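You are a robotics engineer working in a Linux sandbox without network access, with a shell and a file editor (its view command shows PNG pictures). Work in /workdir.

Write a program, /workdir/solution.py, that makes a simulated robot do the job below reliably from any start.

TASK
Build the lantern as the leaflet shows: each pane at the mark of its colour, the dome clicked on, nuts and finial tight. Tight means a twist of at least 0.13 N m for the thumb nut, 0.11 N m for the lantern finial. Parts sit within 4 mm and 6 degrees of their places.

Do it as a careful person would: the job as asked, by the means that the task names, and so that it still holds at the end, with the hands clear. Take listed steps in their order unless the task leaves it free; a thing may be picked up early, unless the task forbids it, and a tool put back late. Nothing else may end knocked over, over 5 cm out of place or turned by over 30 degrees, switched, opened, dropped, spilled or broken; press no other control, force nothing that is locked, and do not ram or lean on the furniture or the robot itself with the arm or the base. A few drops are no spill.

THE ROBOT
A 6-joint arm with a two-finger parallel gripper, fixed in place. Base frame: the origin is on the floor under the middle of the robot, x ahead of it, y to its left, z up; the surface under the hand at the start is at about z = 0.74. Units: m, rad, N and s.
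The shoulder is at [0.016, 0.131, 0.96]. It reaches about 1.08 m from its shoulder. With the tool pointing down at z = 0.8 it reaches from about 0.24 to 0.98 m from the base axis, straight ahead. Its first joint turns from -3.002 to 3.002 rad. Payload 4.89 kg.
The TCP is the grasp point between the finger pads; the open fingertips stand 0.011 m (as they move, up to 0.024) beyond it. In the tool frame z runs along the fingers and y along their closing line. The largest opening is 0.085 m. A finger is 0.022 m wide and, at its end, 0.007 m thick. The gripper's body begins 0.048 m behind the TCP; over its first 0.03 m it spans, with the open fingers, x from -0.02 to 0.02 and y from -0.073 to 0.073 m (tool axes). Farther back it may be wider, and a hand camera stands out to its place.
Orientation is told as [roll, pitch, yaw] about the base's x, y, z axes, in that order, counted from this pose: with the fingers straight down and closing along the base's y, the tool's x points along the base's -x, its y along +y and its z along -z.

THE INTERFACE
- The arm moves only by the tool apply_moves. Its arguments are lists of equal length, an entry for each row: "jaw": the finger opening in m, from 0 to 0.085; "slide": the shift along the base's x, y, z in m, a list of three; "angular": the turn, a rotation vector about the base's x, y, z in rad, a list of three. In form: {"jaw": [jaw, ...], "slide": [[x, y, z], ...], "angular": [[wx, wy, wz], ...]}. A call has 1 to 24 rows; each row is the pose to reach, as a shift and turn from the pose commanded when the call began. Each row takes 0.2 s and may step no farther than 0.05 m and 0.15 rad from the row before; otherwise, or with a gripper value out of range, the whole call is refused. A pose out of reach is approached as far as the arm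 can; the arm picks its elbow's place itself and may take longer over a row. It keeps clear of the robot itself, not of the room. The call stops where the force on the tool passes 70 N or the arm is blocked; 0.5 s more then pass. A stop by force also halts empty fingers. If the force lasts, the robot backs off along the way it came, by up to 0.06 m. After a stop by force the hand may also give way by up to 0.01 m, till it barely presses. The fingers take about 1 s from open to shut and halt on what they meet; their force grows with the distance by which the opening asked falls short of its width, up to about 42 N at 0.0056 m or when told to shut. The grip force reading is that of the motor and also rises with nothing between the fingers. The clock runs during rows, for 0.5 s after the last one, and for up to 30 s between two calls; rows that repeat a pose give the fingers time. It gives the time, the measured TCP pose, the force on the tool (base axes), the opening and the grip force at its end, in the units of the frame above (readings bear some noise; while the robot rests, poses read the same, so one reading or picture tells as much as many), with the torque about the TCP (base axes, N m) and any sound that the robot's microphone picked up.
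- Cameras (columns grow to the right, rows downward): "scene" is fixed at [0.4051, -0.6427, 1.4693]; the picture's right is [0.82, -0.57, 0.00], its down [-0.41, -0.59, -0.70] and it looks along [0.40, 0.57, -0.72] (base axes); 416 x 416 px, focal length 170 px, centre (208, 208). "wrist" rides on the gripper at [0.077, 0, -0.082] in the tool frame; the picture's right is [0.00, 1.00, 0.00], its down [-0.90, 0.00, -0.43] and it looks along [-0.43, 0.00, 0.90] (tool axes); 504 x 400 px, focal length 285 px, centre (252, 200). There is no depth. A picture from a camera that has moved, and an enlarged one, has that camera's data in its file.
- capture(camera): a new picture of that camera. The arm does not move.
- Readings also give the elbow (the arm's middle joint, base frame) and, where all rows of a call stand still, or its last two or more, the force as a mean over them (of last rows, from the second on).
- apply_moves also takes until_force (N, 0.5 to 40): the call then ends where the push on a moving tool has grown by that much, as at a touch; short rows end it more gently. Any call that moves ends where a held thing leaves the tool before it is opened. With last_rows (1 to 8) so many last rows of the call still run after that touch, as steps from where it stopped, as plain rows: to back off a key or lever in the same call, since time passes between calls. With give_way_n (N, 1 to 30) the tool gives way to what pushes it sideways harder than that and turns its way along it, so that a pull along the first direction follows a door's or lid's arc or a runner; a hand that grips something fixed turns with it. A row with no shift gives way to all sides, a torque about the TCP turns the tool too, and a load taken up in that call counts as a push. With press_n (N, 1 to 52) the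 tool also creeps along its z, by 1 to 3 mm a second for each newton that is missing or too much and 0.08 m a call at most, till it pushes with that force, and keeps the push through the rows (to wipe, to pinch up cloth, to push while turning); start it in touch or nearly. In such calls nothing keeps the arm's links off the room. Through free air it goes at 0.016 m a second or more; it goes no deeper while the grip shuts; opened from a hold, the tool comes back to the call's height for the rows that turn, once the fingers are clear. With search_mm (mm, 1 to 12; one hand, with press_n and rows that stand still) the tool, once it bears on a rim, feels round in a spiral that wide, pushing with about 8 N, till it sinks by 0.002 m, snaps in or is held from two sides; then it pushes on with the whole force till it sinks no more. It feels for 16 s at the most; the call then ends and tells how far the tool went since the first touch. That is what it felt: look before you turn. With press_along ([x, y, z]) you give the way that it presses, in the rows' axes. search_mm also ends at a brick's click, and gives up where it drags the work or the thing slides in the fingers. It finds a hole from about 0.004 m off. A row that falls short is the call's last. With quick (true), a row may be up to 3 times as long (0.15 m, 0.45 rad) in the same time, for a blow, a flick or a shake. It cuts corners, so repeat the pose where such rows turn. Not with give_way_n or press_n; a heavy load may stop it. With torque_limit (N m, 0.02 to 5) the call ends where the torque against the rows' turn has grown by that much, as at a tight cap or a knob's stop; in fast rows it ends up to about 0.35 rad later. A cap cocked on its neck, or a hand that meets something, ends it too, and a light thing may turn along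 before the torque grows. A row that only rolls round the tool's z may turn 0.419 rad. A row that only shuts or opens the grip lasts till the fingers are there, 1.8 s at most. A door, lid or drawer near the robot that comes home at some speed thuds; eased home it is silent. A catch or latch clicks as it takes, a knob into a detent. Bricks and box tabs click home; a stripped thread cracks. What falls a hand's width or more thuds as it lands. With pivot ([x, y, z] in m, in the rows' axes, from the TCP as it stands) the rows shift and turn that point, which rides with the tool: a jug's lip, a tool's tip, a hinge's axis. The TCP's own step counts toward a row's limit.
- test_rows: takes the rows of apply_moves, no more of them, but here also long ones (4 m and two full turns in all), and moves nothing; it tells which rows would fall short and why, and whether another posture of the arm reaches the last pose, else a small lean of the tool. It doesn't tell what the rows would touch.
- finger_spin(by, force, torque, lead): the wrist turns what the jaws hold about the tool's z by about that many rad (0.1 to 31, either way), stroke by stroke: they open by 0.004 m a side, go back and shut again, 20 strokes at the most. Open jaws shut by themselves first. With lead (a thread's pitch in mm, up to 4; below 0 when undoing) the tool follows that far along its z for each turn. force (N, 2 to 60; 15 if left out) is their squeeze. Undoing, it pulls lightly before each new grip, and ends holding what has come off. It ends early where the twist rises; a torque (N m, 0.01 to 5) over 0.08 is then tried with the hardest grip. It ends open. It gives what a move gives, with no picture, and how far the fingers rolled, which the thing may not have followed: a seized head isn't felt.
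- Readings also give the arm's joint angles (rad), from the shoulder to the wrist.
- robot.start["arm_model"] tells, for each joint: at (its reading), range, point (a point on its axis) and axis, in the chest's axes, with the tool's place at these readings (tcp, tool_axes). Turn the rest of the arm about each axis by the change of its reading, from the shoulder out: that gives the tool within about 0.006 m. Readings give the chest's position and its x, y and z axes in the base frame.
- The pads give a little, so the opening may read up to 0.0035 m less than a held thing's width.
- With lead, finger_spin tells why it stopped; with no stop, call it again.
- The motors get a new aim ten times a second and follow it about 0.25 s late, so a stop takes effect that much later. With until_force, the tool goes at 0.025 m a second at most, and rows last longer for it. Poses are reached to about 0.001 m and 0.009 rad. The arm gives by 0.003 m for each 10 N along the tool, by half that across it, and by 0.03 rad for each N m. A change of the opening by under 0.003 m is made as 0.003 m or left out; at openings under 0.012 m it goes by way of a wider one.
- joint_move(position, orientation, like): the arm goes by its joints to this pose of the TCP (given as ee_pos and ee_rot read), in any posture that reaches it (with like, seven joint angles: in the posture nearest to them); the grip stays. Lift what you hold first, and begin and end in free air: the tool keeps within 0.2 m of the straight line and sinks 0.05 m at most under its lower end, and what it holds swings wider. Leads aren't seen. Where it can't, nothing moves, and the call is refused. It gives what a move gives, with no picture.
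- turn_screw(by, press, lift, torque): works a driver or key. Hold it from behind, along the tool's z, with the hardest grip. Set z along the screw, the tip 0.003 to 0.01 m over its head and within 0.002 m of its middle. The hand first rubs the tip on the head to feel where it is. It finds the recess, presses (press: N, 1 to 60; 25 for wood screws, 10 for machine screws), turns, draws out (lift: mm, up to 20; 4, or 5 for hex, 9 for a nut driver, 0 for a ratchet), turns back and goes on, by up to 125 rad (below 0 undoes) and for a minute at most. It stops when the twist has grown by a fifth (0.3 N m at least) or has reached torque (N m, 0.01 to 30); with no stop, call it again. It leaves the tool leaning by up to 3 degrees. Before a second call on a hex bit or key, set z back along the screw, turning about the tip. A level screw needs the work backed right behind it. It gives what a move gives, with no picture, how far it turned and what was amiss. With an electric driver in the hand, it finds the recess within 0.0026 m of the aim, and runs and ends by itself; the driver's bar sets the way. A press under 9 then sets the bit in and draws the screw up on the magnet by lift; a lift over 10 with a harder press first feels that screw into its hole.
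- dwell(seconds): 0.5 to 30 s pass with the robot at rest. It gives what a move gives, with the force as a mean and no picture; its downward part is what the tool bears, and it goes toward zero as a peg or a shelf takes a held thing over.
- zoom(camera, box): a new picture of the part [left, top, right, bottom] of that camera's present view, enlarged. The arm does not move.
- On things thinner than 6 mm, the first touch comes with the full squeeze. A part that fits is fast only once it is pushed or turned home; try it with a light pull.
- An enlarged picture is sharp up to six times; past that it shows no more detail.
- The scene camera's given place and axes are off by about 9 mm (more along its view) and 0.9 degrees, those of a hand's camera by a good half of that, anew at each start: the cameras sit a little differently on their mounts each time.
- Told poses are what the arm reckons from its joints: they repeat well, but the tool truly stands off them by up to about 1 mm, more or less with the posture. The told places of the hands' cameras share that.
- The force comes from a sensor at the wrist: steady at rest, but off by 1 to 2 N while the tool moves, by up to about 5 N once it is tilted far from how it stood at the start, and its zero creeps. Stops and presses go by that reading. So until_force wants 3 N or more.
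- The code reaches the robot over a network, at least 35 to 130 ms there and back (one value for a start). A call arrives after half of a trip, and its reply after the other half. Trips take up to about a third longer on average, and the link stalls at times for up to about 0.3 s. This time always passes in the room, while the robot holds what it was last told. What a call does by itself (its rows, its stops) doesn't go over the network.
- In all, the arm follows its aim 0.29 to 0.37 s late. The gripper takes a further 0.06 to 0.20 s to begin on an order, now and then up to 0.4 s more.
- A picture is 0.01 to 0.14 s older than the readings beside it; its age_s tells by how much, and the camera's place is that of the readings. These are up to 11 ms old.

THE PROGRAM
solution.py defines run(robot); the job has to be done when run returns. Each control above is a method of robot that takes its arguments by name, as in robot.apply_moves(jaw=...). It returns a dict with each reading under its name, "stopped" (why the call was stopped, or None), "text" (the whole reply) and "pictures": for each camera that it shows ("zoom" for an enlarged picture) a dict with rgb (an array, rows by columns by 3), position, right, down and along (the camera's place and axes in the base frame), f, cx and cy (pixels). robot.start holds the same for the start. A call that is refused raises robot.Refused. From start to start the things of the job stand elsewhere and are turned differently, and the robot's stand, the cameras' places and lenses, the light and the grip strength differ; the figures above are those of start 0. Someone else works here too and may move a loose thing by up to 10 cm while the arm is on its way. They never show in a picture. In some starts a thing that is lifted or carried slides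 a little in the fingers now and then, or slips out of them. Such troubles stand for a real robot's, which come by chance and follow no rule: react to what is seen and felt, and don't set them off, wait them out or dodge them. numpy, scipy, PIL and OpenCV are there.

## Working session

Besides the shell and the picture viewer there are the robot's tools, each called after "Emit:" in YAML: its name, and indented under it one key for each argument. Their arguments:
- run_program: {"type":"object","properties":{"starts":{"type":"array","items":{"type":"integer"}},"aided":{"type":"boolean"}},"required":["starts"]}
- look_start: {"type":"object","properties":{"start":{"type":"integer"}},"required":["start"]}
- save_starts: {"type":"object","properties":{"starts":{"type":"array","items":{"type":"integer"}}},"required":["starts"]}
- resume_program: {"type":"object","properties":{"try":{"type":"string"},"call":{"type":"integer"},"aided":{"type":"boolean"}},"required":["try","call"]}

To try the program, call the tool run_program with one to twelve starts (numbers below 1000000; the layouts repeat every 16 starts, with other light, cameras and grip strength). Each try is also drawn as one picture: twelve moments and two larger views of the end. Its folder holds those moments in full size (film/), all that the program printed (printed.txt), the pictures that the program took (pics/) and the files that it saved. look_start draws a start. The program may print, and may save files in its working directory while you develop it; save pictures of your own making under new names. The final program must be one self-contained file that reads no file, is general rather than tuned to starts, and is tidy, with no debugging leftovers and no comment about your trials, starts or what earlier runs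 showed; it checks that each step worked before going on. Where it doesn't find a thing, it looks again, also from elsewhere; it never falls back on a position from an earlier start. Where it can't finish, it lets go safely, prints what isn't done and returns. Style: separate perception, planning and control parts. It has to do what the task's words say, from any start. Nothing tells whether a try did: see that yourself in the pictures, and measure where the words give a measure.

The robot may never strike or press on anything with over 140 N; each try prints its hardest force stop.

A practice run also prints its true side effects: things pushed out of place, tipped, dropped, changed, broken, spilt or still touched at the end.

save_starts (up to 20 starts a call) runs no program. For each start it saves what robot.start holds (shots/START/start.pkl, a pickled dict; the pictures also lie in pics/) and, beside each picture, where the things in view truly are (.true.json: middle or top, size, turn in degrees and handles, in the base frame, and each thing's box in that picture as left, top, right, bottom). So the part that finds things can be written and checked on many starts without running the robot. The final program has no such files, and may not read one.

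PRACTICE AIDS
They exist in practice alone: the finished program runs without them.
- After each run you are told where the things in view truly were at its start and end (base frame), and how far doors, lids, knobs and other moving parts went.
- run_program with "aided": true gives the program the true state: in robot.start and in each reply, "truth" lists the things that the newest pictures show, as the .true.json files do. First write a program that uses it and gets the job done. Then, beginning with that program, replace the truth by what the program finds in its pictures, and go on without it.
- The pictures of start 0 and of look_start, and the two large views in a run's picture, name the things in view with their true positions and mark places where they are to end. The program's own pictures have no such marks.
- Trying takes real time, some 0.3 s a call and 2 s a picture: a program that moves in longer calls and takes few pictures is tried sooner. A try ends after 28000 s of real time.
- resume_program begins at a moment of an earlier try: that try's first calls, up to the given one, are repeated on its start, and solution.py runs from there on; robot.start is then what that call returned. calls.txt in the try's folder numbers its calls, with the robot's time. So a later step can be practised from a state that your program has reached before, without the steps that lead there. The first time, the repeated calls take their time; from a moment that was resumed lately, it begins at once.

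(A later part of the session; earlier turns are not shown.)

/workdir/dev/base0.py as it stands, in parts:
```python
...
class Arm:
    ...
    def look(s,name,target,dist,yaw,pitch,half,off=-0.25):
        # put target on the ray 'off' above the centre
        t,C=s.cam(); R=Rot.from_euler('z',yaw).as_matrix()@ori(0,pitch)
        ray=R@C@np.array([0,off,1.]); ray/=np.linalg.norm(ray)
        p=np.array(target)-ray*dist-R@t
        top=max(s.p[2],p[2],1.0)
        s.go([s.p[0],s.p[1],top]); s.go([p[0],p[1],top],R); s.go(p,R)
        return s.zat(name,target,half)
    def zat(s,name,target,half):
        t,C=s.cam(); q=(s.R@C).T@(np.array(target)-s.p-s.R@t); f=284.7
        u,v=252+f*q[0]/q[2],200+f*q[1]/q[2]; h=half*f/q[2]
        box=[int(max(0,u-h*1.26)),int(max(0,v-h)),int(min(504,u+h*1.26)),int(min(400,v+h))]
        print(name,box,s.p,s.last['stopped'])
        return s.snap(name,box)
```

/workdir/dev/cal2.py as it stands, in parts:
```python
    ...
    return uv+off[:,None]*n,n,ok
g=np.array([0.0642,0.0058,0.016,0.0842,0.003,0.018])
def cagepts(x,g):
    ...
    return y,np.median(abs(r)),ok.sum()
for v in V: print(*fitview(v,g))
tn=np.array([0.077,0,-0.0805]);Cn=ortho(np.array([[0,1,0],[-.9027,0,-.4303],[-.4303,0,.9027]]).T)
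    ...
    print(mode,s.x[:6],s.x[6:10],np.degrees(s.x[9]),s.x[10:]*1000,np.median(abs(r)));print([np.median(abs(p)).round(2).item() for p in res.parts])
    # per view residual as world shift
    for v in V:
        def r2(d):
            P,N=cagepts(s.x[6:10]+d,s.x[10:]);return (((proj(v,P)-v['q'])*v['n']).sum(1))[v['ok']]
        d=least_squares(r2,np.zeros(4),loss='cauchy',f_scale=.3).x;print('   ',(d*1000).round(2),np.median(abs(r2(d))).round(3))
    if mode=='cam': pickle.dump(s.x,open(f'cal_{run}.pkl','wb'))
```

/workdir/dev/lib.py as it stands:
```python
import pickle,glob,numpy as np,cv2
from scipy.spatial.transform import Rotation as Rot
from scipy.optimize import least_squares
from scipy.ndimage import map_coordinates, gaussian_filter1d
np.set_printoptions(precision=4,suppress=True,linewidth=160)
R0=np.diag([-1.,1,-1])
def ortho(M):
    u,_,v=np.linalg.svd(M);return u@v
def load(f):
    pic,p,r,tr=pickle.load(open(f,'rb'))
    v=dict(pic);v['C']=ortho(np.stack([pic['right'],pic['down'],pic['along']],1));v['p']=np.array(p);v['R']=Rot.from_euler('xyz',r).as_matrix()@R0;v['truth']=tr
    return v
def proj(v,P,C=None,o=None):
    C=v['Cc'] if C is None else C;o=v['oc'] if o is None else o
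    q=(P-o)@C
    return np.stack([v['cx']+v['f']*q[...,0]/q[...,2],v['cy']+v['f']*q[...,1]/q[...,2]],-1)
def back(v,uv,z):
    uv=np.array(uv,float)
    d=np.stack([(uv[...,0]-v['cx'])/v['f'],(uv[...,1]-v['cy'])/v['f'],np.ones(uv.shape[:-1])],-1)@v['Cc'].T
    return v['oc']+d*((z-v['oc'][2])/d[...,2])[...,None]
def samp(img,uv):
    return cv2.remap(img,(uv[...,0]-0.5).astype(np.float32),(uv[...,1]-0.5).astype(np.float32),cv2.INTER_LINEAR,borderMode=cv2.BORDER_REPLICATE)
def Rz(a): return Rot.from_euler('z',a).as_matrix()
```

Emit:
run_program:
  starts: [3,5,8]
  aided: true

```text
start 3: the program ran to its end; ended at 77 s after 70 calls; force stops 0; side effects: none; picture: runs/006_start3/film.png
truly, at the start (base frame, m): lantern cage middle [0.589, 0.354, 0.807], turned -108.0 degrees; lantern pane middle [0.569, 0.74, 0.798], turned 2.0 degrees; lantern pane middle [0.572, 0.668, 0.798], turned 2.0 degrees; lantern pane middle [0.574, 0.596, 0.798], turned 2.0 degrees; lantern pane middle [0.577, 0.524, 0.798], turned 2.0 degrees; lantern pane middle [0.699, 0.796, 0.798], turned -8.0 degrees; lantern pane middle [0.688, 0.725, 0.798], turned -8.0 degrees; lantern pane middle [0.678, 0.654, 0.798], turned -8.0 degrees; lantern pane middle [0.667, 0.582, 0.798], turned -8.0 degrees; candle holder middle [0.388, 0.395, 0.774], turned -170.0 degrees; short candle middle [0.892, -0.072, 0.769], turned -35.0 degrees; lantern crown middle [0.578, 0.12, 0.75], turned -83.0 degrees; lantern bead middle [0.723, -0.009, 0.752], turned 133.0 degrees; thumb nut middle [0.54, -0.041, 0.751], turned -102.0 degrees; thumb nut middle [0.359, 0.037, 0.751], turned -159.0 degrees; thumb nut middle [0.635, -0.007, 0.751], turned 168.0 degrees
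truly, at the end (base frame, m): lantern cage middle [0.589, 0.354, 0.807], turned -108.0 degrees; lantern pane middle [0.569, 0.74, 0.798], turned 2.0 degrees; lantern pane middle [0.572, 0.668, 0.798], turned 2.0 degrees; lantern pane middle [0.574, 0.596, 0.798], turned 2.0 degrees; lantern pane middle [0.577, 0.524, 0.798], turned 2.0 degrees; lantern pane middle [0.699, 0.796, 0.798], turned -8.0 degrees; lantern pane middle [0.688, 0.725, 0.798], turned -8.0 degrees; lantern pane middle [0.678, 0.654, 0.798], turned -8.0 degrees; lantern pane middle [0.667, 0.582, 0.798], turned -8.0 degrees; candle holder middle [0.388, 0.395, 0.774], turned -170.0 degrees; short candle middle [0.892, -0.072, 0.769], turned -35.0 degrees; lantern crown middle [0.578, 0.12, 0.75], turned -83.0 degrees; thumb nut middle [0.54, -0.041, 0.751], turned -102.0 degrees; thumb nut middle [0.359, 0.037, 0.751], turned -159.0 degrees; lantern dome middle [0.917, 0.098, 0.804], turned 165.0 degrees; lantern finial middle [0.587, -0.072, 0.752], turned -26.0 degrees
cage00 [137, 37, 368, 220] [0.6409 0.3838 0.9956] None
cage01 [177, 69, 325, 187] [0.641  0.3851 1.1754] None
cage02 [267, 41, 491, 218] [0.7129 0.2605 1.0059] None
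cage03 [11, 38, 236, 217] [0.5665 0.5083 1.0045] None
cage04 [144, 112, 362, 285] [0.5716 0.3426 0.9957] None
cage05 [137, 25, 364, 205] [0.5807 0.3486 1.0166] None
cage06 [139, 23, 365, 203] [0.6995 0.4196 0.9812] None
cage07 [137, 36, 368, 220] [0.5587 0.4054 0.9953] None
cage08 [254, 41, 474, 215] [0.6952 0.43   1.0185] None
cage09 [136, 38, 367, 221] [0.5303 0.3474 0.9955] None
cage10 [125, 13, 376, 212] [0.6153 0.3709 0.9853] None
cage11 [134, 38, 365, 221] [0.6198 0.3035 0.9951] None
cage12 [28, 40, 249, 215] [0.706  0.4121 1.0185] None
0.085 0.0851 0.0
0.05 0.0504 0.1
0.025 0.0252 0.1
0.0 0.0 26.3

start 5: the program ran to its end; ended at 74 s after 70 calls; force stops 0; side effects: none; picture: runs/006_start5/film.png
truly, at the start (base frame, m): lantern cage middle [0.597, 0.103, 0.807], turned -11.0 degrees; lantern pane middle [0.565, 0.486, 0.798], turned 8.0 degrees; lantern pane middle [0.576, 0.414, 0.798], turned 8.0 degrees; lantern pane middle [0.586, 0.343, 0.798], turned 8.0 degrees; lantern pane middle [0.597, 0.272, 0.798], turned 8.0 degrees; lantern pane middle [0.814, 0.538, 0.798], turned -10.0 degrees; lantern pane middle [0.802, 0.467, 0.798], turned -10.0 degrees; lantern pane middle [0.79, 0.396, 0.798], turned -10.0 degrees; lantern pane middle [0.778, 0.325, 0.798], turned -10.0 degrees; candle holder middle [0.753, 0.202, 0.774], turned 154.0 degrees; short candle middle [0.666, -0.032, 0.769], turned -162.0 degrees; lantern crown middle [0.494, -0.129, 0.75], turned -102.0 degrees; thumb nut middle [0.638, -0.128, 0.751], turned -123.0 degrees; thumb nut middle [0.644, -0.215, 0.751], turned -166.0 degrees; lantern dome middle [0.824, -0.042, 0.804], turned -110.0 degrees; lantern finial middle [0.798, -0.252, 0.752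], turned -84.0 degrees
truly, at the end (base frame, m): lantern cage middle [0.597, 0.103, 0.807], turned -11.0 degrees; lantern pane middle [0.586, 0.343, 0.798], turned 8.0 degrees; lantern pane middle [0.597, 0.272, 0.798], turned 8.0 degrees; lantern pane middle [0.79, 0.396, 0.798], turned -10.0 degrees; lantern pane middle [0.778, 0.325, 0.798], turned -10.0 degrees; candle holder middle [0.753, 0.202, 0.774], turned 154.0 degrees; short candle middle [0.666, -0.032, 0.769], turned -162.0 degrees; lantern crown middle [0.494, -0.129, 0.75], turned -102.0 degrees; lantern bead middle [0.756, -0.379, 0.752], turned -124.0 degrees; thumb nut middle [0.638, -0.128, 0.751], turned -123.0 degrees; thumb nut middle [0.618, -0.318, 0.751], turned 134.0 degrees; thumb nut middle [0.644, -0.215, 0.751], turned -166.0 degrees; lantern dome middle [0.824, -0.042, 0.804], turned -110.0 degrees
cage00 [135, 37, 367, 220] [0.6565 0.1126 0.9957] None
cage01 [178, 70, 326, 187] [0.6574 0.1115 1.1764] None
cage02 [268, 39, 492, 217] [ 0.681  -0.0298  1.0051] None
cage03 [12, 41, 235, 218] [0.6319 0.2541 1.0063] None
cage04 [143, 113, 360, 286] [0.5782 0.0991 0.9965] None
cage05 [138, 24, 365, 204] [0.5872 0.0997 1.0173] None
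cage06 [142, 25, 363, 200] [0.7512 0.1284 0.974 ] None
cage07 [137, 39, 367, 222] [0.5884 0.1626 0.996 ] None
cage08 [256, 42, 476, 217] [0.7247 0.1359 1.0185] None
cage09 [136, 35, 368, 219] [0.5392 0.1202 0.9959] None
cage10 [127, 16, 376, 214] [0.6285 0.1076 0.9864] None
cage11 [136, 37, 367, 220] [0.606  0.0436 0.996 ] None
cage12 [25, 41, 246, 216] [0.7267 0.1143 1.0186] None
0.085 0.0851 0.1
0.05 0.0504 0.1
0.025 0.0253 0.0
0.0 0.0 27.9

start 8: the program ran to its end; ended at 76 s after 70 calls; force stops 0; side effects: none; picture: runs/006_start8/film.png
truly, at the start (base frame, m): lantern cage middle [0.733, 0.321, 0.807], turned -88.0 degrees; lantern pane middle [0.569, 0.581, 0.798], turned -15.0 degrees; lantern pane middle [0.551, 0.512, 0.798], turned -15.0 degrees; lantern pane middle [0.532, 0.442, 0.798], turned -15.0 degrees; lantern pane middle [0.514, 0.373, 0.798], turned -15.0 degrees; lantern pane middle [0.763, 0.704, 0.798], turned -19.0 degrees; lantern pane middle [0.74, 0.636, 0.798], turned -19.0 degrees; lantern pane middle [0.717, 0.567, 0.798], turned -19.0 degrees; lantern pane middle [0.694, 0.499, 0.798], turned -19.0 degrees; candle holder middle [0.879, 0.295, 0.774], turned 83.0 degrees; short candle middle [0.609, 0.219, 0.769], turned -4.0 degrees; lantern crown middle [0.715, 0.07, 0.75], turned -33.0 degrees; thumb nut middle [0.518, -0.077, 0.751], turned 27.0 degrees; thumb nut middle [0.679, -0.105, 0.751], turned 69.0 degrees; thumb nut middle [0.627, -0.103, 0.751], turned 104.0 degrees; thumb nut middle [0.776, -0.192, 0.751], turned 120.0 degrees
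truly, at the end (base frame, m): lantern cage middle [0.733, 0.321, 0.807], turned -88.0 degrees; lantern pane middle [0.569, 0.581, 0.798], turned -15.0 degrees; lantern pane middle [0.551, 0.512, 0.798], turned -15.0 degrees; lantern pane middle [0.532, 0.442, 0.798], turned -15.0 degrees; lantern pane middle [0.514, 0.373, 0.798], turned -15.0 degrees; lantern pane middle [0.763, 0.704, 0.798], turned -19.0 degrees; lantern pane middle [0.74, 0.636, 0.798], turned -19.0 degrees; lantern pane middle [0.717, 0.567, 0.798], turned -19.0 degrees; lantern pane middle [0.694, 0.499, 0.798], turned -19.0 degrees; candle holder middle [0.879, 0.295, 0.774], turned 83.0 degrees; short candle middle [0.609, 0.219, 0.769], turned -4.0 degrees; lantern crown middle [0.715, 0.07, 0.75], turned -33.0 degrees; thumb nut middle [0.518, -0.077, 0.751], turned 27.0 degrees; thumb nut middle [0.679, -0.105, 0.751], turned 69.0 degrees; thumb nut middle [0.627, -0.103, 0.751], turned 104.0 degrees; lantern dome middle [0.959, 0.021, 0.804], turned -83.0 degrees
cage00 [136, 36, 367, 220] [0.7893 0.3457 0.996 ] None
cage01 [152, 50, 350, 207] [0.7859 0.3446 1.0486] None
cage02 [267, 39, 492, 217] [0.8463 0.2137 1.0056] None
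cage03 [10, 38, 236, 217] [0.7298 0.4766 1.0053] None
cage04 [142, 113, 360, 285] [0.7169 0.3153 0.9968] None
cage05 [139, 24, 366, 204] [0.7245 0.3174 1.018 ] None
cage06 [134, 24, 368, 209] [0.8017 0.3512 0.9953] None
cage07 [136, 36, 367, 219] [0.7078 0.3764 0.9966] None
cage08 [251, 40, 472, 216] [0.8412 0.3833 1.0179] None
cage09 [135, 38, 366, 221] [0.6724 0.3221 0.9964] None
cage10 [126, 15, 376, 213] [0.7625 0.3344 0.9861] None
cage11 [136, 37, 367, 220] [0.7566 0.2657 0.9966] None
cage12 [33, 41, 253, 216] [0.8523 0.3586 1.0187] None
0.085 0.0853 0.0
0.05 0.0504 0.0
0.025 0.0252 0.0
0.0 0.0 29.4
```

```bash
cd /workdir/dev; sed -i 's/x0=np.r_\[tr\[.centre.\]\[:2\],0.752/x0=np.r_[tr["centre"][:2],0.76/; s/^for v in V: print(\*fitview(v,g))/for v in V: fitview(v,g)/; s/g=np.array(\[0.0642,0.0058,0.016,0.0842,0.003,0.018\])/g=np.array([0.0638,0.0058,0.016,0.0838,0.003,0.018])/' cal2.py; sed -i "s/d=least_squares(r2,np.zeros(4),loss='cauchy',f_scale=.3).x;print.*/D.append(least_squares(r2,np.zeros(4),loss='cauchy',f_scale=.3).x*1000)/; s/    # per view residual as world shift/    D=[]/; s/    if mode=='cam': pickle/    print('   view scatter',np.std(D,0),np.abs(D).max(0))\n    if mode=='cam': pickle/" cal2.py; for s in 3 5 8; do python3 cal2.py 006_start$s | grep -v '^\['; done
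```

```text
cam [ 0.0053 -0.004   0.0035  0.0003  0.0006 -0.0043] [ 0.5882  0.3542  0.7595 -1.877 ] -107.54479081943352 [63.7604  5.6912 15.9369 83.7704  3.1982 17.9231] 0.26094410497667897
   view scatter [0.1053 0.0987 0.1982 0.3327] [0.2192 0.2557 0.4145 0.5498]
tool [ 0.0048 -0.0037  0.0055  0.0001  0.0012 -0.0055] [ 0.5885  0.3538  0.7605 -1.8777] -107.58361196400587 [63.8049  5.7013 15.943  83.8021  3.1806 17.9263] 0.3266515742592846
   view scatter [0.1513 0.1451 0.1423 0.7007] [0.3467 0.2239 0.3572 1.3481]
cam [ 0.0011  0.007   0.0031  0.004   0.0032 -0.0018] [ 0.596   0.1056  0.7585 -0.1924] -11.02421335903176 [63.783   5.7576 16.0138 83.7835  3.2536 18.0028] 0.26856105416167897
   view scatter [0.1263 0.1018 0.2154 0.387 ] [0.2872 0.2449 0.557  0.693 ]
tool [ 0.0008  0.0083  0.0046  0.0034  0.0038 -0.0034] [ 0.5967  0.1046  0.7599 -0.1927] -11.040414622129585 [63.8333  5.7682 16.0325 83.8486  3.2462 18.0062] 0.3804284732956267
   view scatter [0.2184 0.2424 0.2246 0.6529] [0.4803 0.56   0.5871 1.0067]
cam [-0.0084 -0.0009  0.0048  0.0018  0.0073 -0.0035] [ 0.7329  0.3206  0.7601 -1.5306] -87.69621950850588 [63.7758  5.6593 15.9097 83.9183  3.2946 17.9047] 0.3138276014380064
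   view scatter [0.1955 0.1188 0.1711 0.4053] [0.3769 0.2288 0.3834 0.7438]
tool [-0.0074 -0.001   0.0048  0.0018  0.0069 -0.0041] [ 0.7333  0.3212  0.7607 -1.531 ] -87.71962230835061 [63.7931  5.67   15.9051 83.9199  3.2846 17.9076] 0.4165603477908122
   view scatter [0.2276 0.2065 0.1458 0.7741] [0.5042 0.5246 0.5176 1.8505]
```

```bash
cd /workdir/dev; cat > fing.py <<'E'
from lib import *
def loadc(f,run):
    v=load(f);z=pickle.load(open(f'cal_{run}.pkl','rb'))
    v['Cc']=v['C']@Rot.from_rotvec(z[:3]).as_matrix();v['oc']=v['position']+v['C']@z[3:6];return v
tn=np.array([0.077,0,-0.0805]);Cn=ortho(np.array([[0,1,0],[-.9027,0,-.4303],[-.4303,0,.9027]]).T)
if __name__=='__main__':
  ims=[]
  for s in(3,5,8):
    run=f'006_start{s}'
    for n in('fingz','fing25','fing50','fing85'):
        v=loadc(f'../runs/{run}/x_{n}.pkl',run)
        # rectify onto the plane x=+0.011 of the told tool
        ys=np.arange(-.062,.062,1e-4);zs=np.arange(.030,-.032,-1e-4)
        Y,Z=np.meshgrid(ys,zs);P=np.stack([Y*0+.011,Y,Z],-1)@v['R'].T+v['p']
        im=samp(v['rgb'],proj(v,P))
        g=im.astype(float);m=(g.min(2)>45)&(np.ptp(g,axis=2)<0.3*g.max(2))
        m=cv2.morphologyEx(m.astype(np.uint8),cv2.MORPH_OPEN,np.ones((9,9)))
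        k,l,st,_=cv2.connectedComponentsWithStats(m)
        print(s,n,'cam in tool',(v['R'].T@(v['oc']-v['p'])*1000).round(2),[( (ys[a[0]]*1e3).round(1).item(),(ys[a[0]+a[2]-1]*1e3).round(1).item(),(zs[a[1]]*1e3).round(1).item(),(zs[a[1]+a[3]-1]*1e3).round(1).item()) for a in st[1:] if a[4]>8000 and a[2]<200])
        if n in('fingz','fing85'):ims.append(cv2.resize(im,None,fx=.5,fy=.5))
  cv2.imwrite('v.png',np.vstack([np.hstack(ims[i:i+2]) for i in(0,2,4)])[:,:,::-1])
E
python3 fing.py
```

```text
3 fingz cam in tool [ 78.31   0.91 -85.2 ] [(-5.0, 0.0, 21.7, -15.1), (1.4, 6.3, 21.7, -13.6)]
3 fing25 cam in tool [ 78.31   0.91 -85.2 ] [(-18.7, -13.5, 21.7, -14.3), (14.8, 20.1, 21.7, -14.0)]
3 fing50 cam in tool [ 78.21   0.91 -85.2 ] [(27.3, 32.6, 18.6, -17.0), (-31.2, -26.3, 18.3, -15.5)]
3 fing85 cam in tool [ 78.31   0.91 -85.2 ] [(-49.0, -42.3, 8.9, -28.5), (44.9, 61.9, 8.9, -26.5)]
5 fingz cam in tool [ 75.15   4.79 -83.35] [(-4.2, 0.7, 21.3, -12.1), (2.4, 7.0, 21.3, -12.0)]
5 fing25 cam in tool [ 75.15   4.79 -83.35] [(15.5, 20.6, 21.9, -14.1), (-23.9, -12.5, 21.4, -14.3)]
5 fing50 cam in tool [ 75.15   4.79 -83.35] [(27.8, 33.1, 19.1, -16.8)]
5 fing85 cam in tool [ 75.15   4.79 -83.35] [(45.3, 50.6, 9.1, -26.1), (-62.0, -42.6, 8.5, -24.6)]
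8 fingz cam in tool [ 72.81   1.02 -86.26] [(-6.9, -1.5, 30.0, -14.3), (-0.1, 5.0, 30.0, -13.6)]
8 fing25 cam in tool [ 72.81   1.02 -86.26] [(-22.1, -14.9, 30.0, -14.4), (13.4, 20.2, 30.0, -13.8)]
8 fing50 cam in tool [ 72.81   1.02 -86.26] [(25.8, 33.3, 30.0, -16.7), (-32.7, -27.0, 18.7, -18.0)]
8 fing85 cam in tool [ 72.81   1.02 -86.26] [(43.3, 61.9, 8.9, -26.4), (-62.0, -43.9, 8.7, -28.1)]
```

View /workdir/dev/v.png

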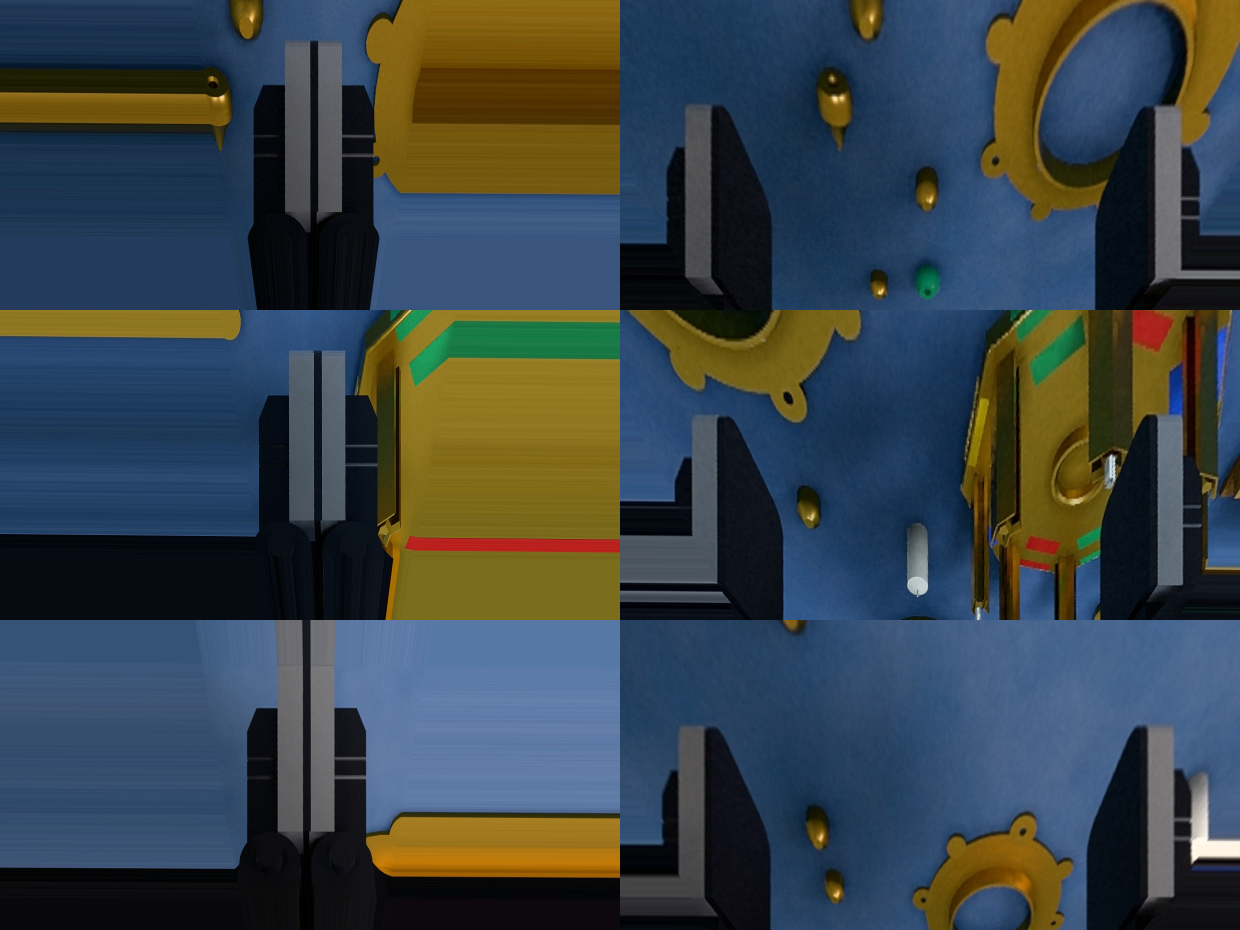

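```bash
cd /workdir; sed -i 's/s.go(p,R)$/s.go(p,R); s.last=s.r.dwell(seconds=0.5)/' dev/base0.py; cat dev/base0.py > solution.py; cat >> solution.py <<'E'
def run(robot):
    a=Arm(robot)
    c=np.array([0.5882,0.3542,0.]);y0=np.radians(-107.55)
    def at(r,ang,z): return c+[r*np.cos(ang),r*np.sin(ang),z]
    for k,nm in((-1,'A'),(0,'B')):
        an=y0+np.radians(22.5+45*k)
        a.look('post'+nm,at(0.08,an,0.862),0.16,an+np.pi-1.57,0.2,0.02)
    an=y0-np.radians(22.5)
    a.look('postside',at(0.08,an,0.862),0.18,an+np.pi,-0.9,0.025,off=-0.1)
    a.zat('postfoot',at(0.08,an,0.76),0.03)
    an=y0-np.radians(45)
    a.look('cageside',at(0.0,an,0.81),0.3,an+np.pi,-0.9,0.1,off=-0.1)
    a.zat('socket',at(0.0,an,0.765),0.035)
    a.look('holder',[0.388,0.395,0.774],0.22,1.4,-0.9,0.042,off=-0.1)
    a.look('rack',[0.577,0.524,0.79],0.25,0.0,-0.8,0.07,off=-0.1)
    a.look('racktop',[0.576,0.55,0.77],0.25,1.57,0.2,0.07)
    a.look('crown',[0.578,0.12,0.75],0.27,0,-0.85,0.075,off=-0.1)
    a.look('crowntop',[0.578,0.12,0.75],0.25,0,0.2,0.092)
    a.look('nut',[0.54,-0.041,0.751],0.2,0.7,-0.9,0.02,off=-0.1)
    a.look('finial',[0.587,-0.072,0.752],0.2,1.117,-0.9,0.02,off=-0.1)
    a.look('finialtop',[0.587,-0.072,0.752],0.17,1.117,0.2,0.022)
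    a.look('bead',[0.723,-0.009,0.752],0.2,1.57,-0.9,0.02,off=-0.1)
    a.look('candle',[0.892,-0.072,0.769],0.22,1.0,-0.9,0.036,off=-0.1)
    a.look('dome',[0.917,0.098,0.804],0.3,0.5,-0.95,0.072,off=-0.1)
    a.zat('dometop',[0.917,0.098,0.84],0.035)
E
```

```text
(no output)
```

Emit:
run_program:
  starts: [3]

```text
start 3: the program ran to its end; ended at 94 s after 78 calls; force stops 0; side effects: none; picture: runs/007_start3/film.png
truly, at the start (base frame, m): lantern cage middle [0.589, 0.354, 0.807], turned -108.0 degrees; lantern pane middle [0.569, 0.74, 0.798], turned 2.0 degrees; lantern pane middle [0.572, 0.668, 0.798], turned 2.0 degrees; lantern pane middle [0.574, 0.596, 0.798], turned 2.0 degrees; lantern pane middle [0.577, 0.524, 0.798], turned 2.0 degrees; lantern pane middle [0.699, 0.796, 0.798], turned -8.0 degrees; lantern pane middle [0.688, 0.725, 0.798], turned -8.0 degrees; lantern pane middle [0.678, 0.654, 0.798], turned -8.0 degrees; lantern pane middle [0.667, 0.582, 0.798], turned -8.0 degrees; candle holder middle [0.388, 0.395, 0.774], turned -170.0 degrees; short candle middle [0.892, -0.072, 0.769], turned -35.0 degrees; lantern crown middle [0.578, 0.12, 0.75], turned -83.0 degrees; lantern bead middle [0.723, -0.009, 0.752], turned 133.0 degrees; thumb nut middle [0.54, -0.041, 0.751], turned -102.0 degrees; thumb nut middle [0.359, 0.037, 0.751], turned -159.0 degrees; thumb nut middle [0.635, -0.007, 0.751], turned 168.0 degrees
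truly, at the end (base frame, m): lantern cage middle [0.589, 0.354, 0.807], turned -108.0 degrees; lantern pane middle [0.569, 0.74, 0.798], turned 2.0 degrees; lantern pane middle [0.572, 0.668, 0.798], turned 2.0 degrees; lantern pane middle [0.574, 0.596, 0.798], turned 2.0 degrees; lantern pane middle [0.577, 0.524, 0.798], turned 2.0 degrees; lantern pane middle [0.699, 0.796, 0.798], turned -8.0 degrees; lantern pane middle [0.688, 0.725, 0.798], turned -8.0 degrees; lantern pane middle [0.678, 0.654, 0.798], turned -8.0 degrees; lantern pane middle [0.667, 0.582, 0.798], turned -8.0 degrees; candle holder middle [0.388, 0.395, 0.774], turned -170.0 degrees; short candle middle [0.892, -0.072, 0.769], turned -35.0 degrees; lantern crown middle [0.578, 0.12, 0.75], turned -83.0 degrees; thumb nut middle [0.359, 0.037, 0.751], turned -159.0 degrees; lantern dome middle [0.917, 0.098, 0.804], turned 165.0 degrees; lantern finial middle [0.587, -0.072, 0.752], turned -26.0 degrees
postA [205, 90, 298, 163] [0.5822 0.2539 0.9274] None
postB [205, 91, 297, 165] [0.6544 0.2793 0.9277] None
postside [202, 130, 302, 209] [0.4989 0.2469 0.9303] None
postfoot [199, 0, 305, 75] [0.4989 0.2469 0.9303] None
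cageside [131, 75, 371, 266] [0.4343 0.2743 0.9163] None
socket [211, 99, 292, 163] [0.4343 0.2743 0.9163] None
holder [182, 117, 320, 226] [0.3713 0.2992 0.8546] None
rack [150, 91, 353, 251] [0.4612 0.5234 0.8921] None
racktop [148, 47, 354, 211] [0.5758 0.6094 0.9261] None
crown [163, 0, 343, 140] [0.4387 0.1198 0.9683] None
crowntop [116, 20, 388, 236] [0.6376 0.119  0.9061] None
nut [214, 143, 286, 200] [ 0.4793 -0.091   0.8247] None
finial [215, 142, 287, 199] [ 0.553  -0.1425  0.8262] None
finialtop [203, 91, 299, 167] [ 0.6129 -0.0196  0.8273] None
bead [215, 143, 287, 200] [ 0.7233 -0.0876  0.8253] None
candle [195, 125, 312, 218] [ 0.8396 -0.1546  0.8499] None
dome [166, 102, 339, 240] [0.7612 0.0116 0.901 ] None
dometop [210, 171, 296, 239] [0.7612 0.0116 0.901 ] None
```

```bash
cd /workdir/dev; cat > rect.py <<'E'
from fing import *
def L(n,run='007_start3'): return loadc(f'../runs/{run}/x_{n}.pkl','006_start3')
def rect(v,o,ex,ey,xr,yr,size=560,step=5,gain=1.5):
    k=size/max(xr[1]-xr[0],yr[1]-yr[0])
    xs=np.arange(xr[0],xr[1],1/k);ys=np.arange(yr[1],yr[0],-1/k)
    X,Y=np.meshgrid(xs,ys);P=np.array(o)+X[...,None]*1e-3*np.array(ex)+Y[...,None]*1e-3*np.array(ey)
    im=samp(v['rgb'],proj(v,P));im=(255*(im/255.)**(1/gain)).astype(np.uint8).copy()
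    ov=im.copy()
    for x in range(int(np.ceil(xr[0]/step))*step,int(xr[1])+1,step):
        u=int((x-xr[0])*k);cv2.line(ov,(u,0),(u,size),(255,255,255),1)
    for y in range(int(np.ceil(yr[0]/step))*step,int(yr[1])+1,step):
        u=int((yr[1]-y)*k);cv2.line(ov,(0,u),(size,u),(255,255,255),1)
    im=cv2.addWeighted(im,.75,ov,.25,0)
    for x in range(int(np.ceil(xr[0]/step))*step,int(xr[1])+1,step): cv2.putText(im,str(x),(int((x-xr[0])*k)+1,10),0,.35,(255,255,255),1)
    for y in range(int(np.ceil(yr[0]/step))*step,int(yr[1])+1,step): cv2.putText(im,str(y),(1,int((yr[1]-y)*k)-1),0,.35,(255,255,255),1)
    out=np.zeros((size,size,3),np.uint8);out[:im.shape[0],:im.shape[1]]=im[:size,:size];return out
def merid(v,c,r,zr,**k):
    d=np.array(c[:2])-v['oc'][:2];d/=np.linalg.norm(d)
    return rect(v,[c[0],c[1],0.74],[d[1],-d[0],0],[0,0,1],(-r,r),zr,**k)
def show(ims,cols):
    while len(ims)%cols: ims.append(ims[0]*0)
    cv2.imwrite('v.png',np.vstack([np.hstack(ims[i:i+cols]) for i in range(0,len(ims),cols)])[:,:,::-1])
if __name__=='__main__':
    c=np.array([0.5882,0.3542,0.]);y0=np.radians(-107.55)
    e=lambda a:np.array([np.cos(a),np.sin(a),0])
    fa=np.radians(-26)
    show([merid(L('holder'),[0.3875,0.395],40,(-8,74)),merid(L('nut'),[0.5395,-0.041],17,(-6,28),step=2),merid(L('bead'),[0.7225,-0.009],19,(-6,32),step=2),
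      merid(L('candle'),[0.8915,-0.072],35,(-5,65)),merid(L('dome'),[0.9165,0.098],75,(-18,132),step=10),merid(L('dometop'),[0.9165,0.098],32,(68,132)),
      rect(L('finialtop'),[0.5865,-0.072,0.752],e(fa),e(fa+np.pi/2),(-22,22),(-22,22),step=2),
      rect(L('postA'),c+[0,0,.861],e(y0),e(y0+np.pi/2),(58,92),(-48,-14),step=2),rect(L('postB'),c+[0,0,.861],e(y0),e(y0+np.pi/2),(58,92),(14,48),step=2)],3)
E
python3 rect.py
```

```text
(no output)
```

View /workdir/dev/v.png

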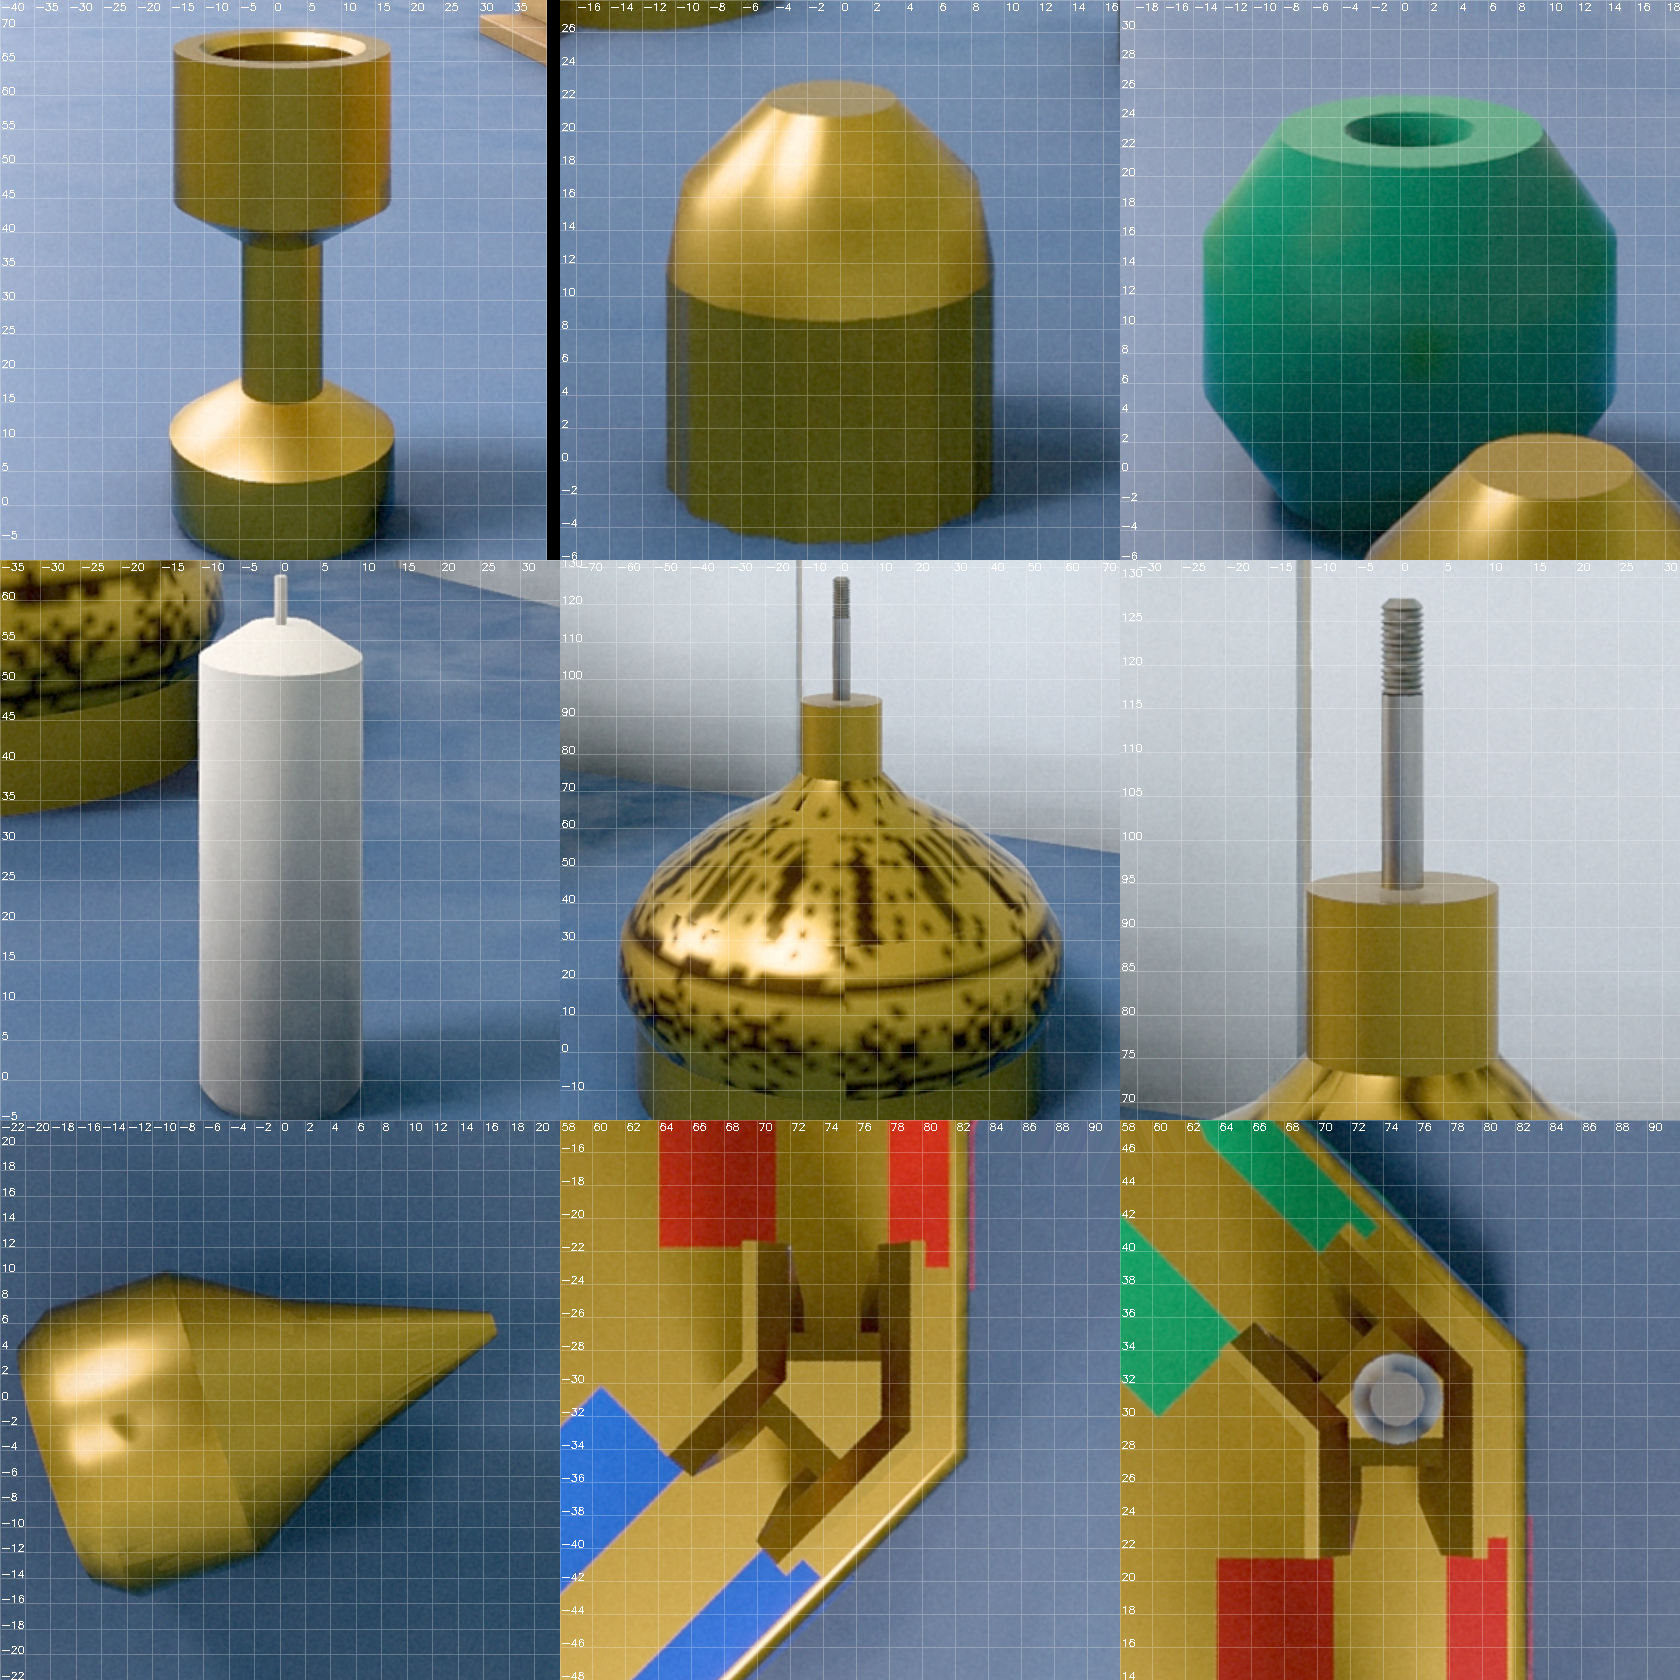

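```bash
cd /workdir/dev; cat > r2.py <<'E'
from rect import *
c=np.array([0.5882,0.3542,0.]);y0=np.radians(-107.55)
e=lambda a:np.array([np.cos(a),np.sin(a),0])
ca=np.radians(-83);ra=np.radians(2)
an=y0-np.radians(22.5)
show([rect(L('crowntop'),[0.5775,0.12,0.744],e(ca),e(ca+np.pi/2),(-95,95),(-95,95),step=10),
 merid(L('crown'),[0.5775,0.12],62,(-40,60),step=5),
 rect(L('rack'),[0.5745,0.524,0.74],e(ra-np.pi/2),[0,0,1],(-60,60),(-8,112),step=5),
 rect(L('racktop'),[0.5765,0.524,0.77],e(ra-np.pi/2),e(ra),(-60,60),(-60,60),step=5),
 merid(L('cageside'),c,100,(-45,155),step=10), merid(L('socket'),c,30,(0,60),step=2),
 ],3)
E
python3 r2.py
```

```text
(no output)
```

View /workdir/dev/v.png

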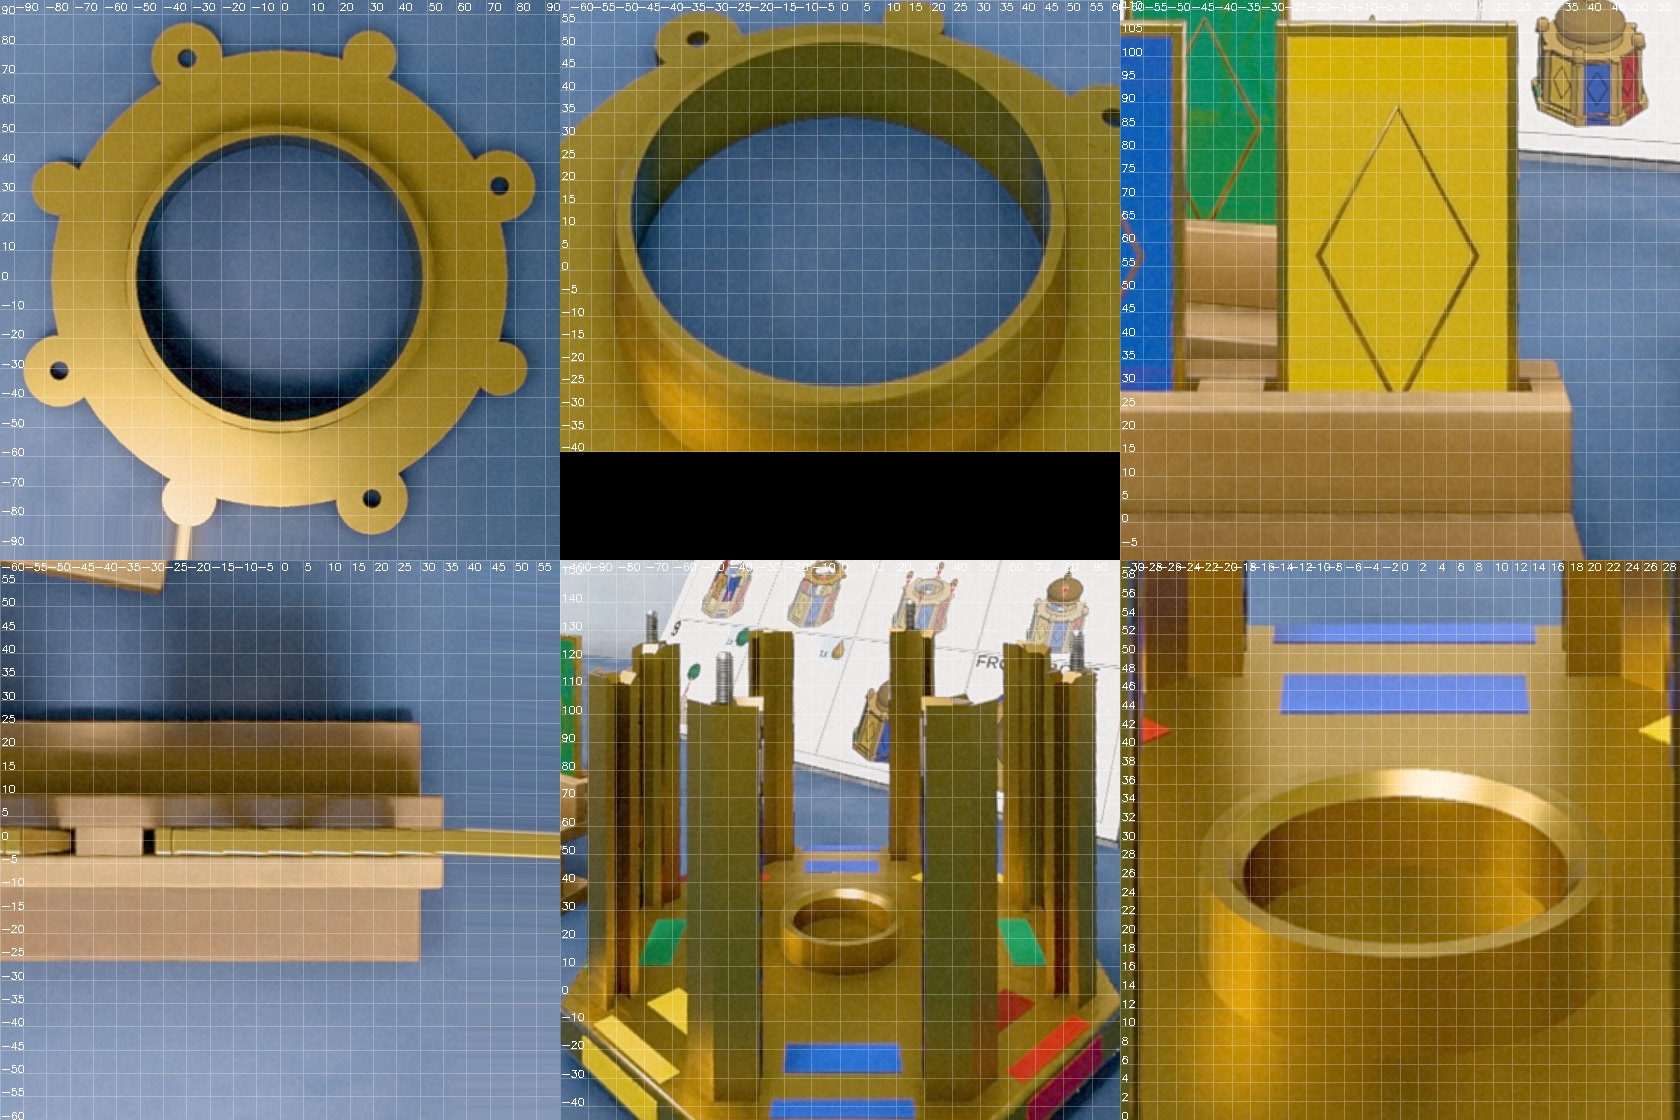

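```bash
mkdir -p /workdir/src; cd /workdir
cat > dev/t_table.py <<'E'
from lib import *
ims=[]
for s in range(16):
    d=pickle.load(open(f'../shots/{s}/start.pkl','rb'))
    row=[]
    for c in('scene','wrist'):
        im=cv2.GaussianBlur(d['pictures'][c]['rgb'].astype(np.float32),(0,0),0.8);r,g,b=im[...,0],im[...,1],im[...,2];m=np.maximum(r,g)
        t=(b-m)/(b+m+16)
        row.append(cv2.resize(cv2.applyColorMap(np.clip(t*400+60,0,255).astype(np.uint8),cv2.COLORMAP_JET),(250 if c=='wrist' else 200,200)))
        if c=='wrist': print(s,np.percentile(t[:200][t[:200]>.06],[2,50,98]),np.median(im[:200][t[:200]>.1],0))
    ims.append(np.hstack(row))
cv2.imwrite('v.png',np.vstack([np.hstack(ims[i*4:i*4+4]) for i in range(4)]))
E
cd dev; python3 t_table.py
```

```text
0 [0.1408 0.1797 0.2149] [ 67.5069  97.7713 145.4382]
1 [0.0718 0.1731 0.201 ] [ 78.1203 108.2077 157.1669]
2 [0.0974 0.1595 0.1901] [ 69.2449 100.9171 143.7111]
3 [0.1223 0.1638 0.1935] [ 52.9576  75.781  109.4046]
4 [0.1493 0.1853 0.2093] [ 44.4674  70.6234 106.7372]
5 [0.1546 0.1866 0.2471] [ 59.1147  90.114  134.9796]
6 [0.1273 0.1616 0.1885] [ 71.0589  98.4955 137.6396]
7 [0.1476 0.1764 0.2129] [ 52.0519  75.4748 109.6794]
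8 [0.1177 0.1509 0.1764] [ 68.5356  94.89   132.3173]
9 [0.137  0.1767 0.1998] [ 49.594   74.719  111.2861]
10 [0.1462 0.1761 0.209 ] [ 78.3373 104.8107 153.1504]
11 [0.1296 0.1645 0.1994] [ 76.8571 109.7415 156.8541]
12 [0.1417 0.1625 0.2009] [ 74.6331 105.4212 149.6225]
13 [0.1248 0.1684 0.1956] [ 61.9874  89.2698 127.4166]
14 [0.1377 0.1762 0.2137] [ 55.1395  83.7532 123.747 ]
15 [0.132  0.1694 0.1977] [ 70.3355 102.6954 147.6768]
```

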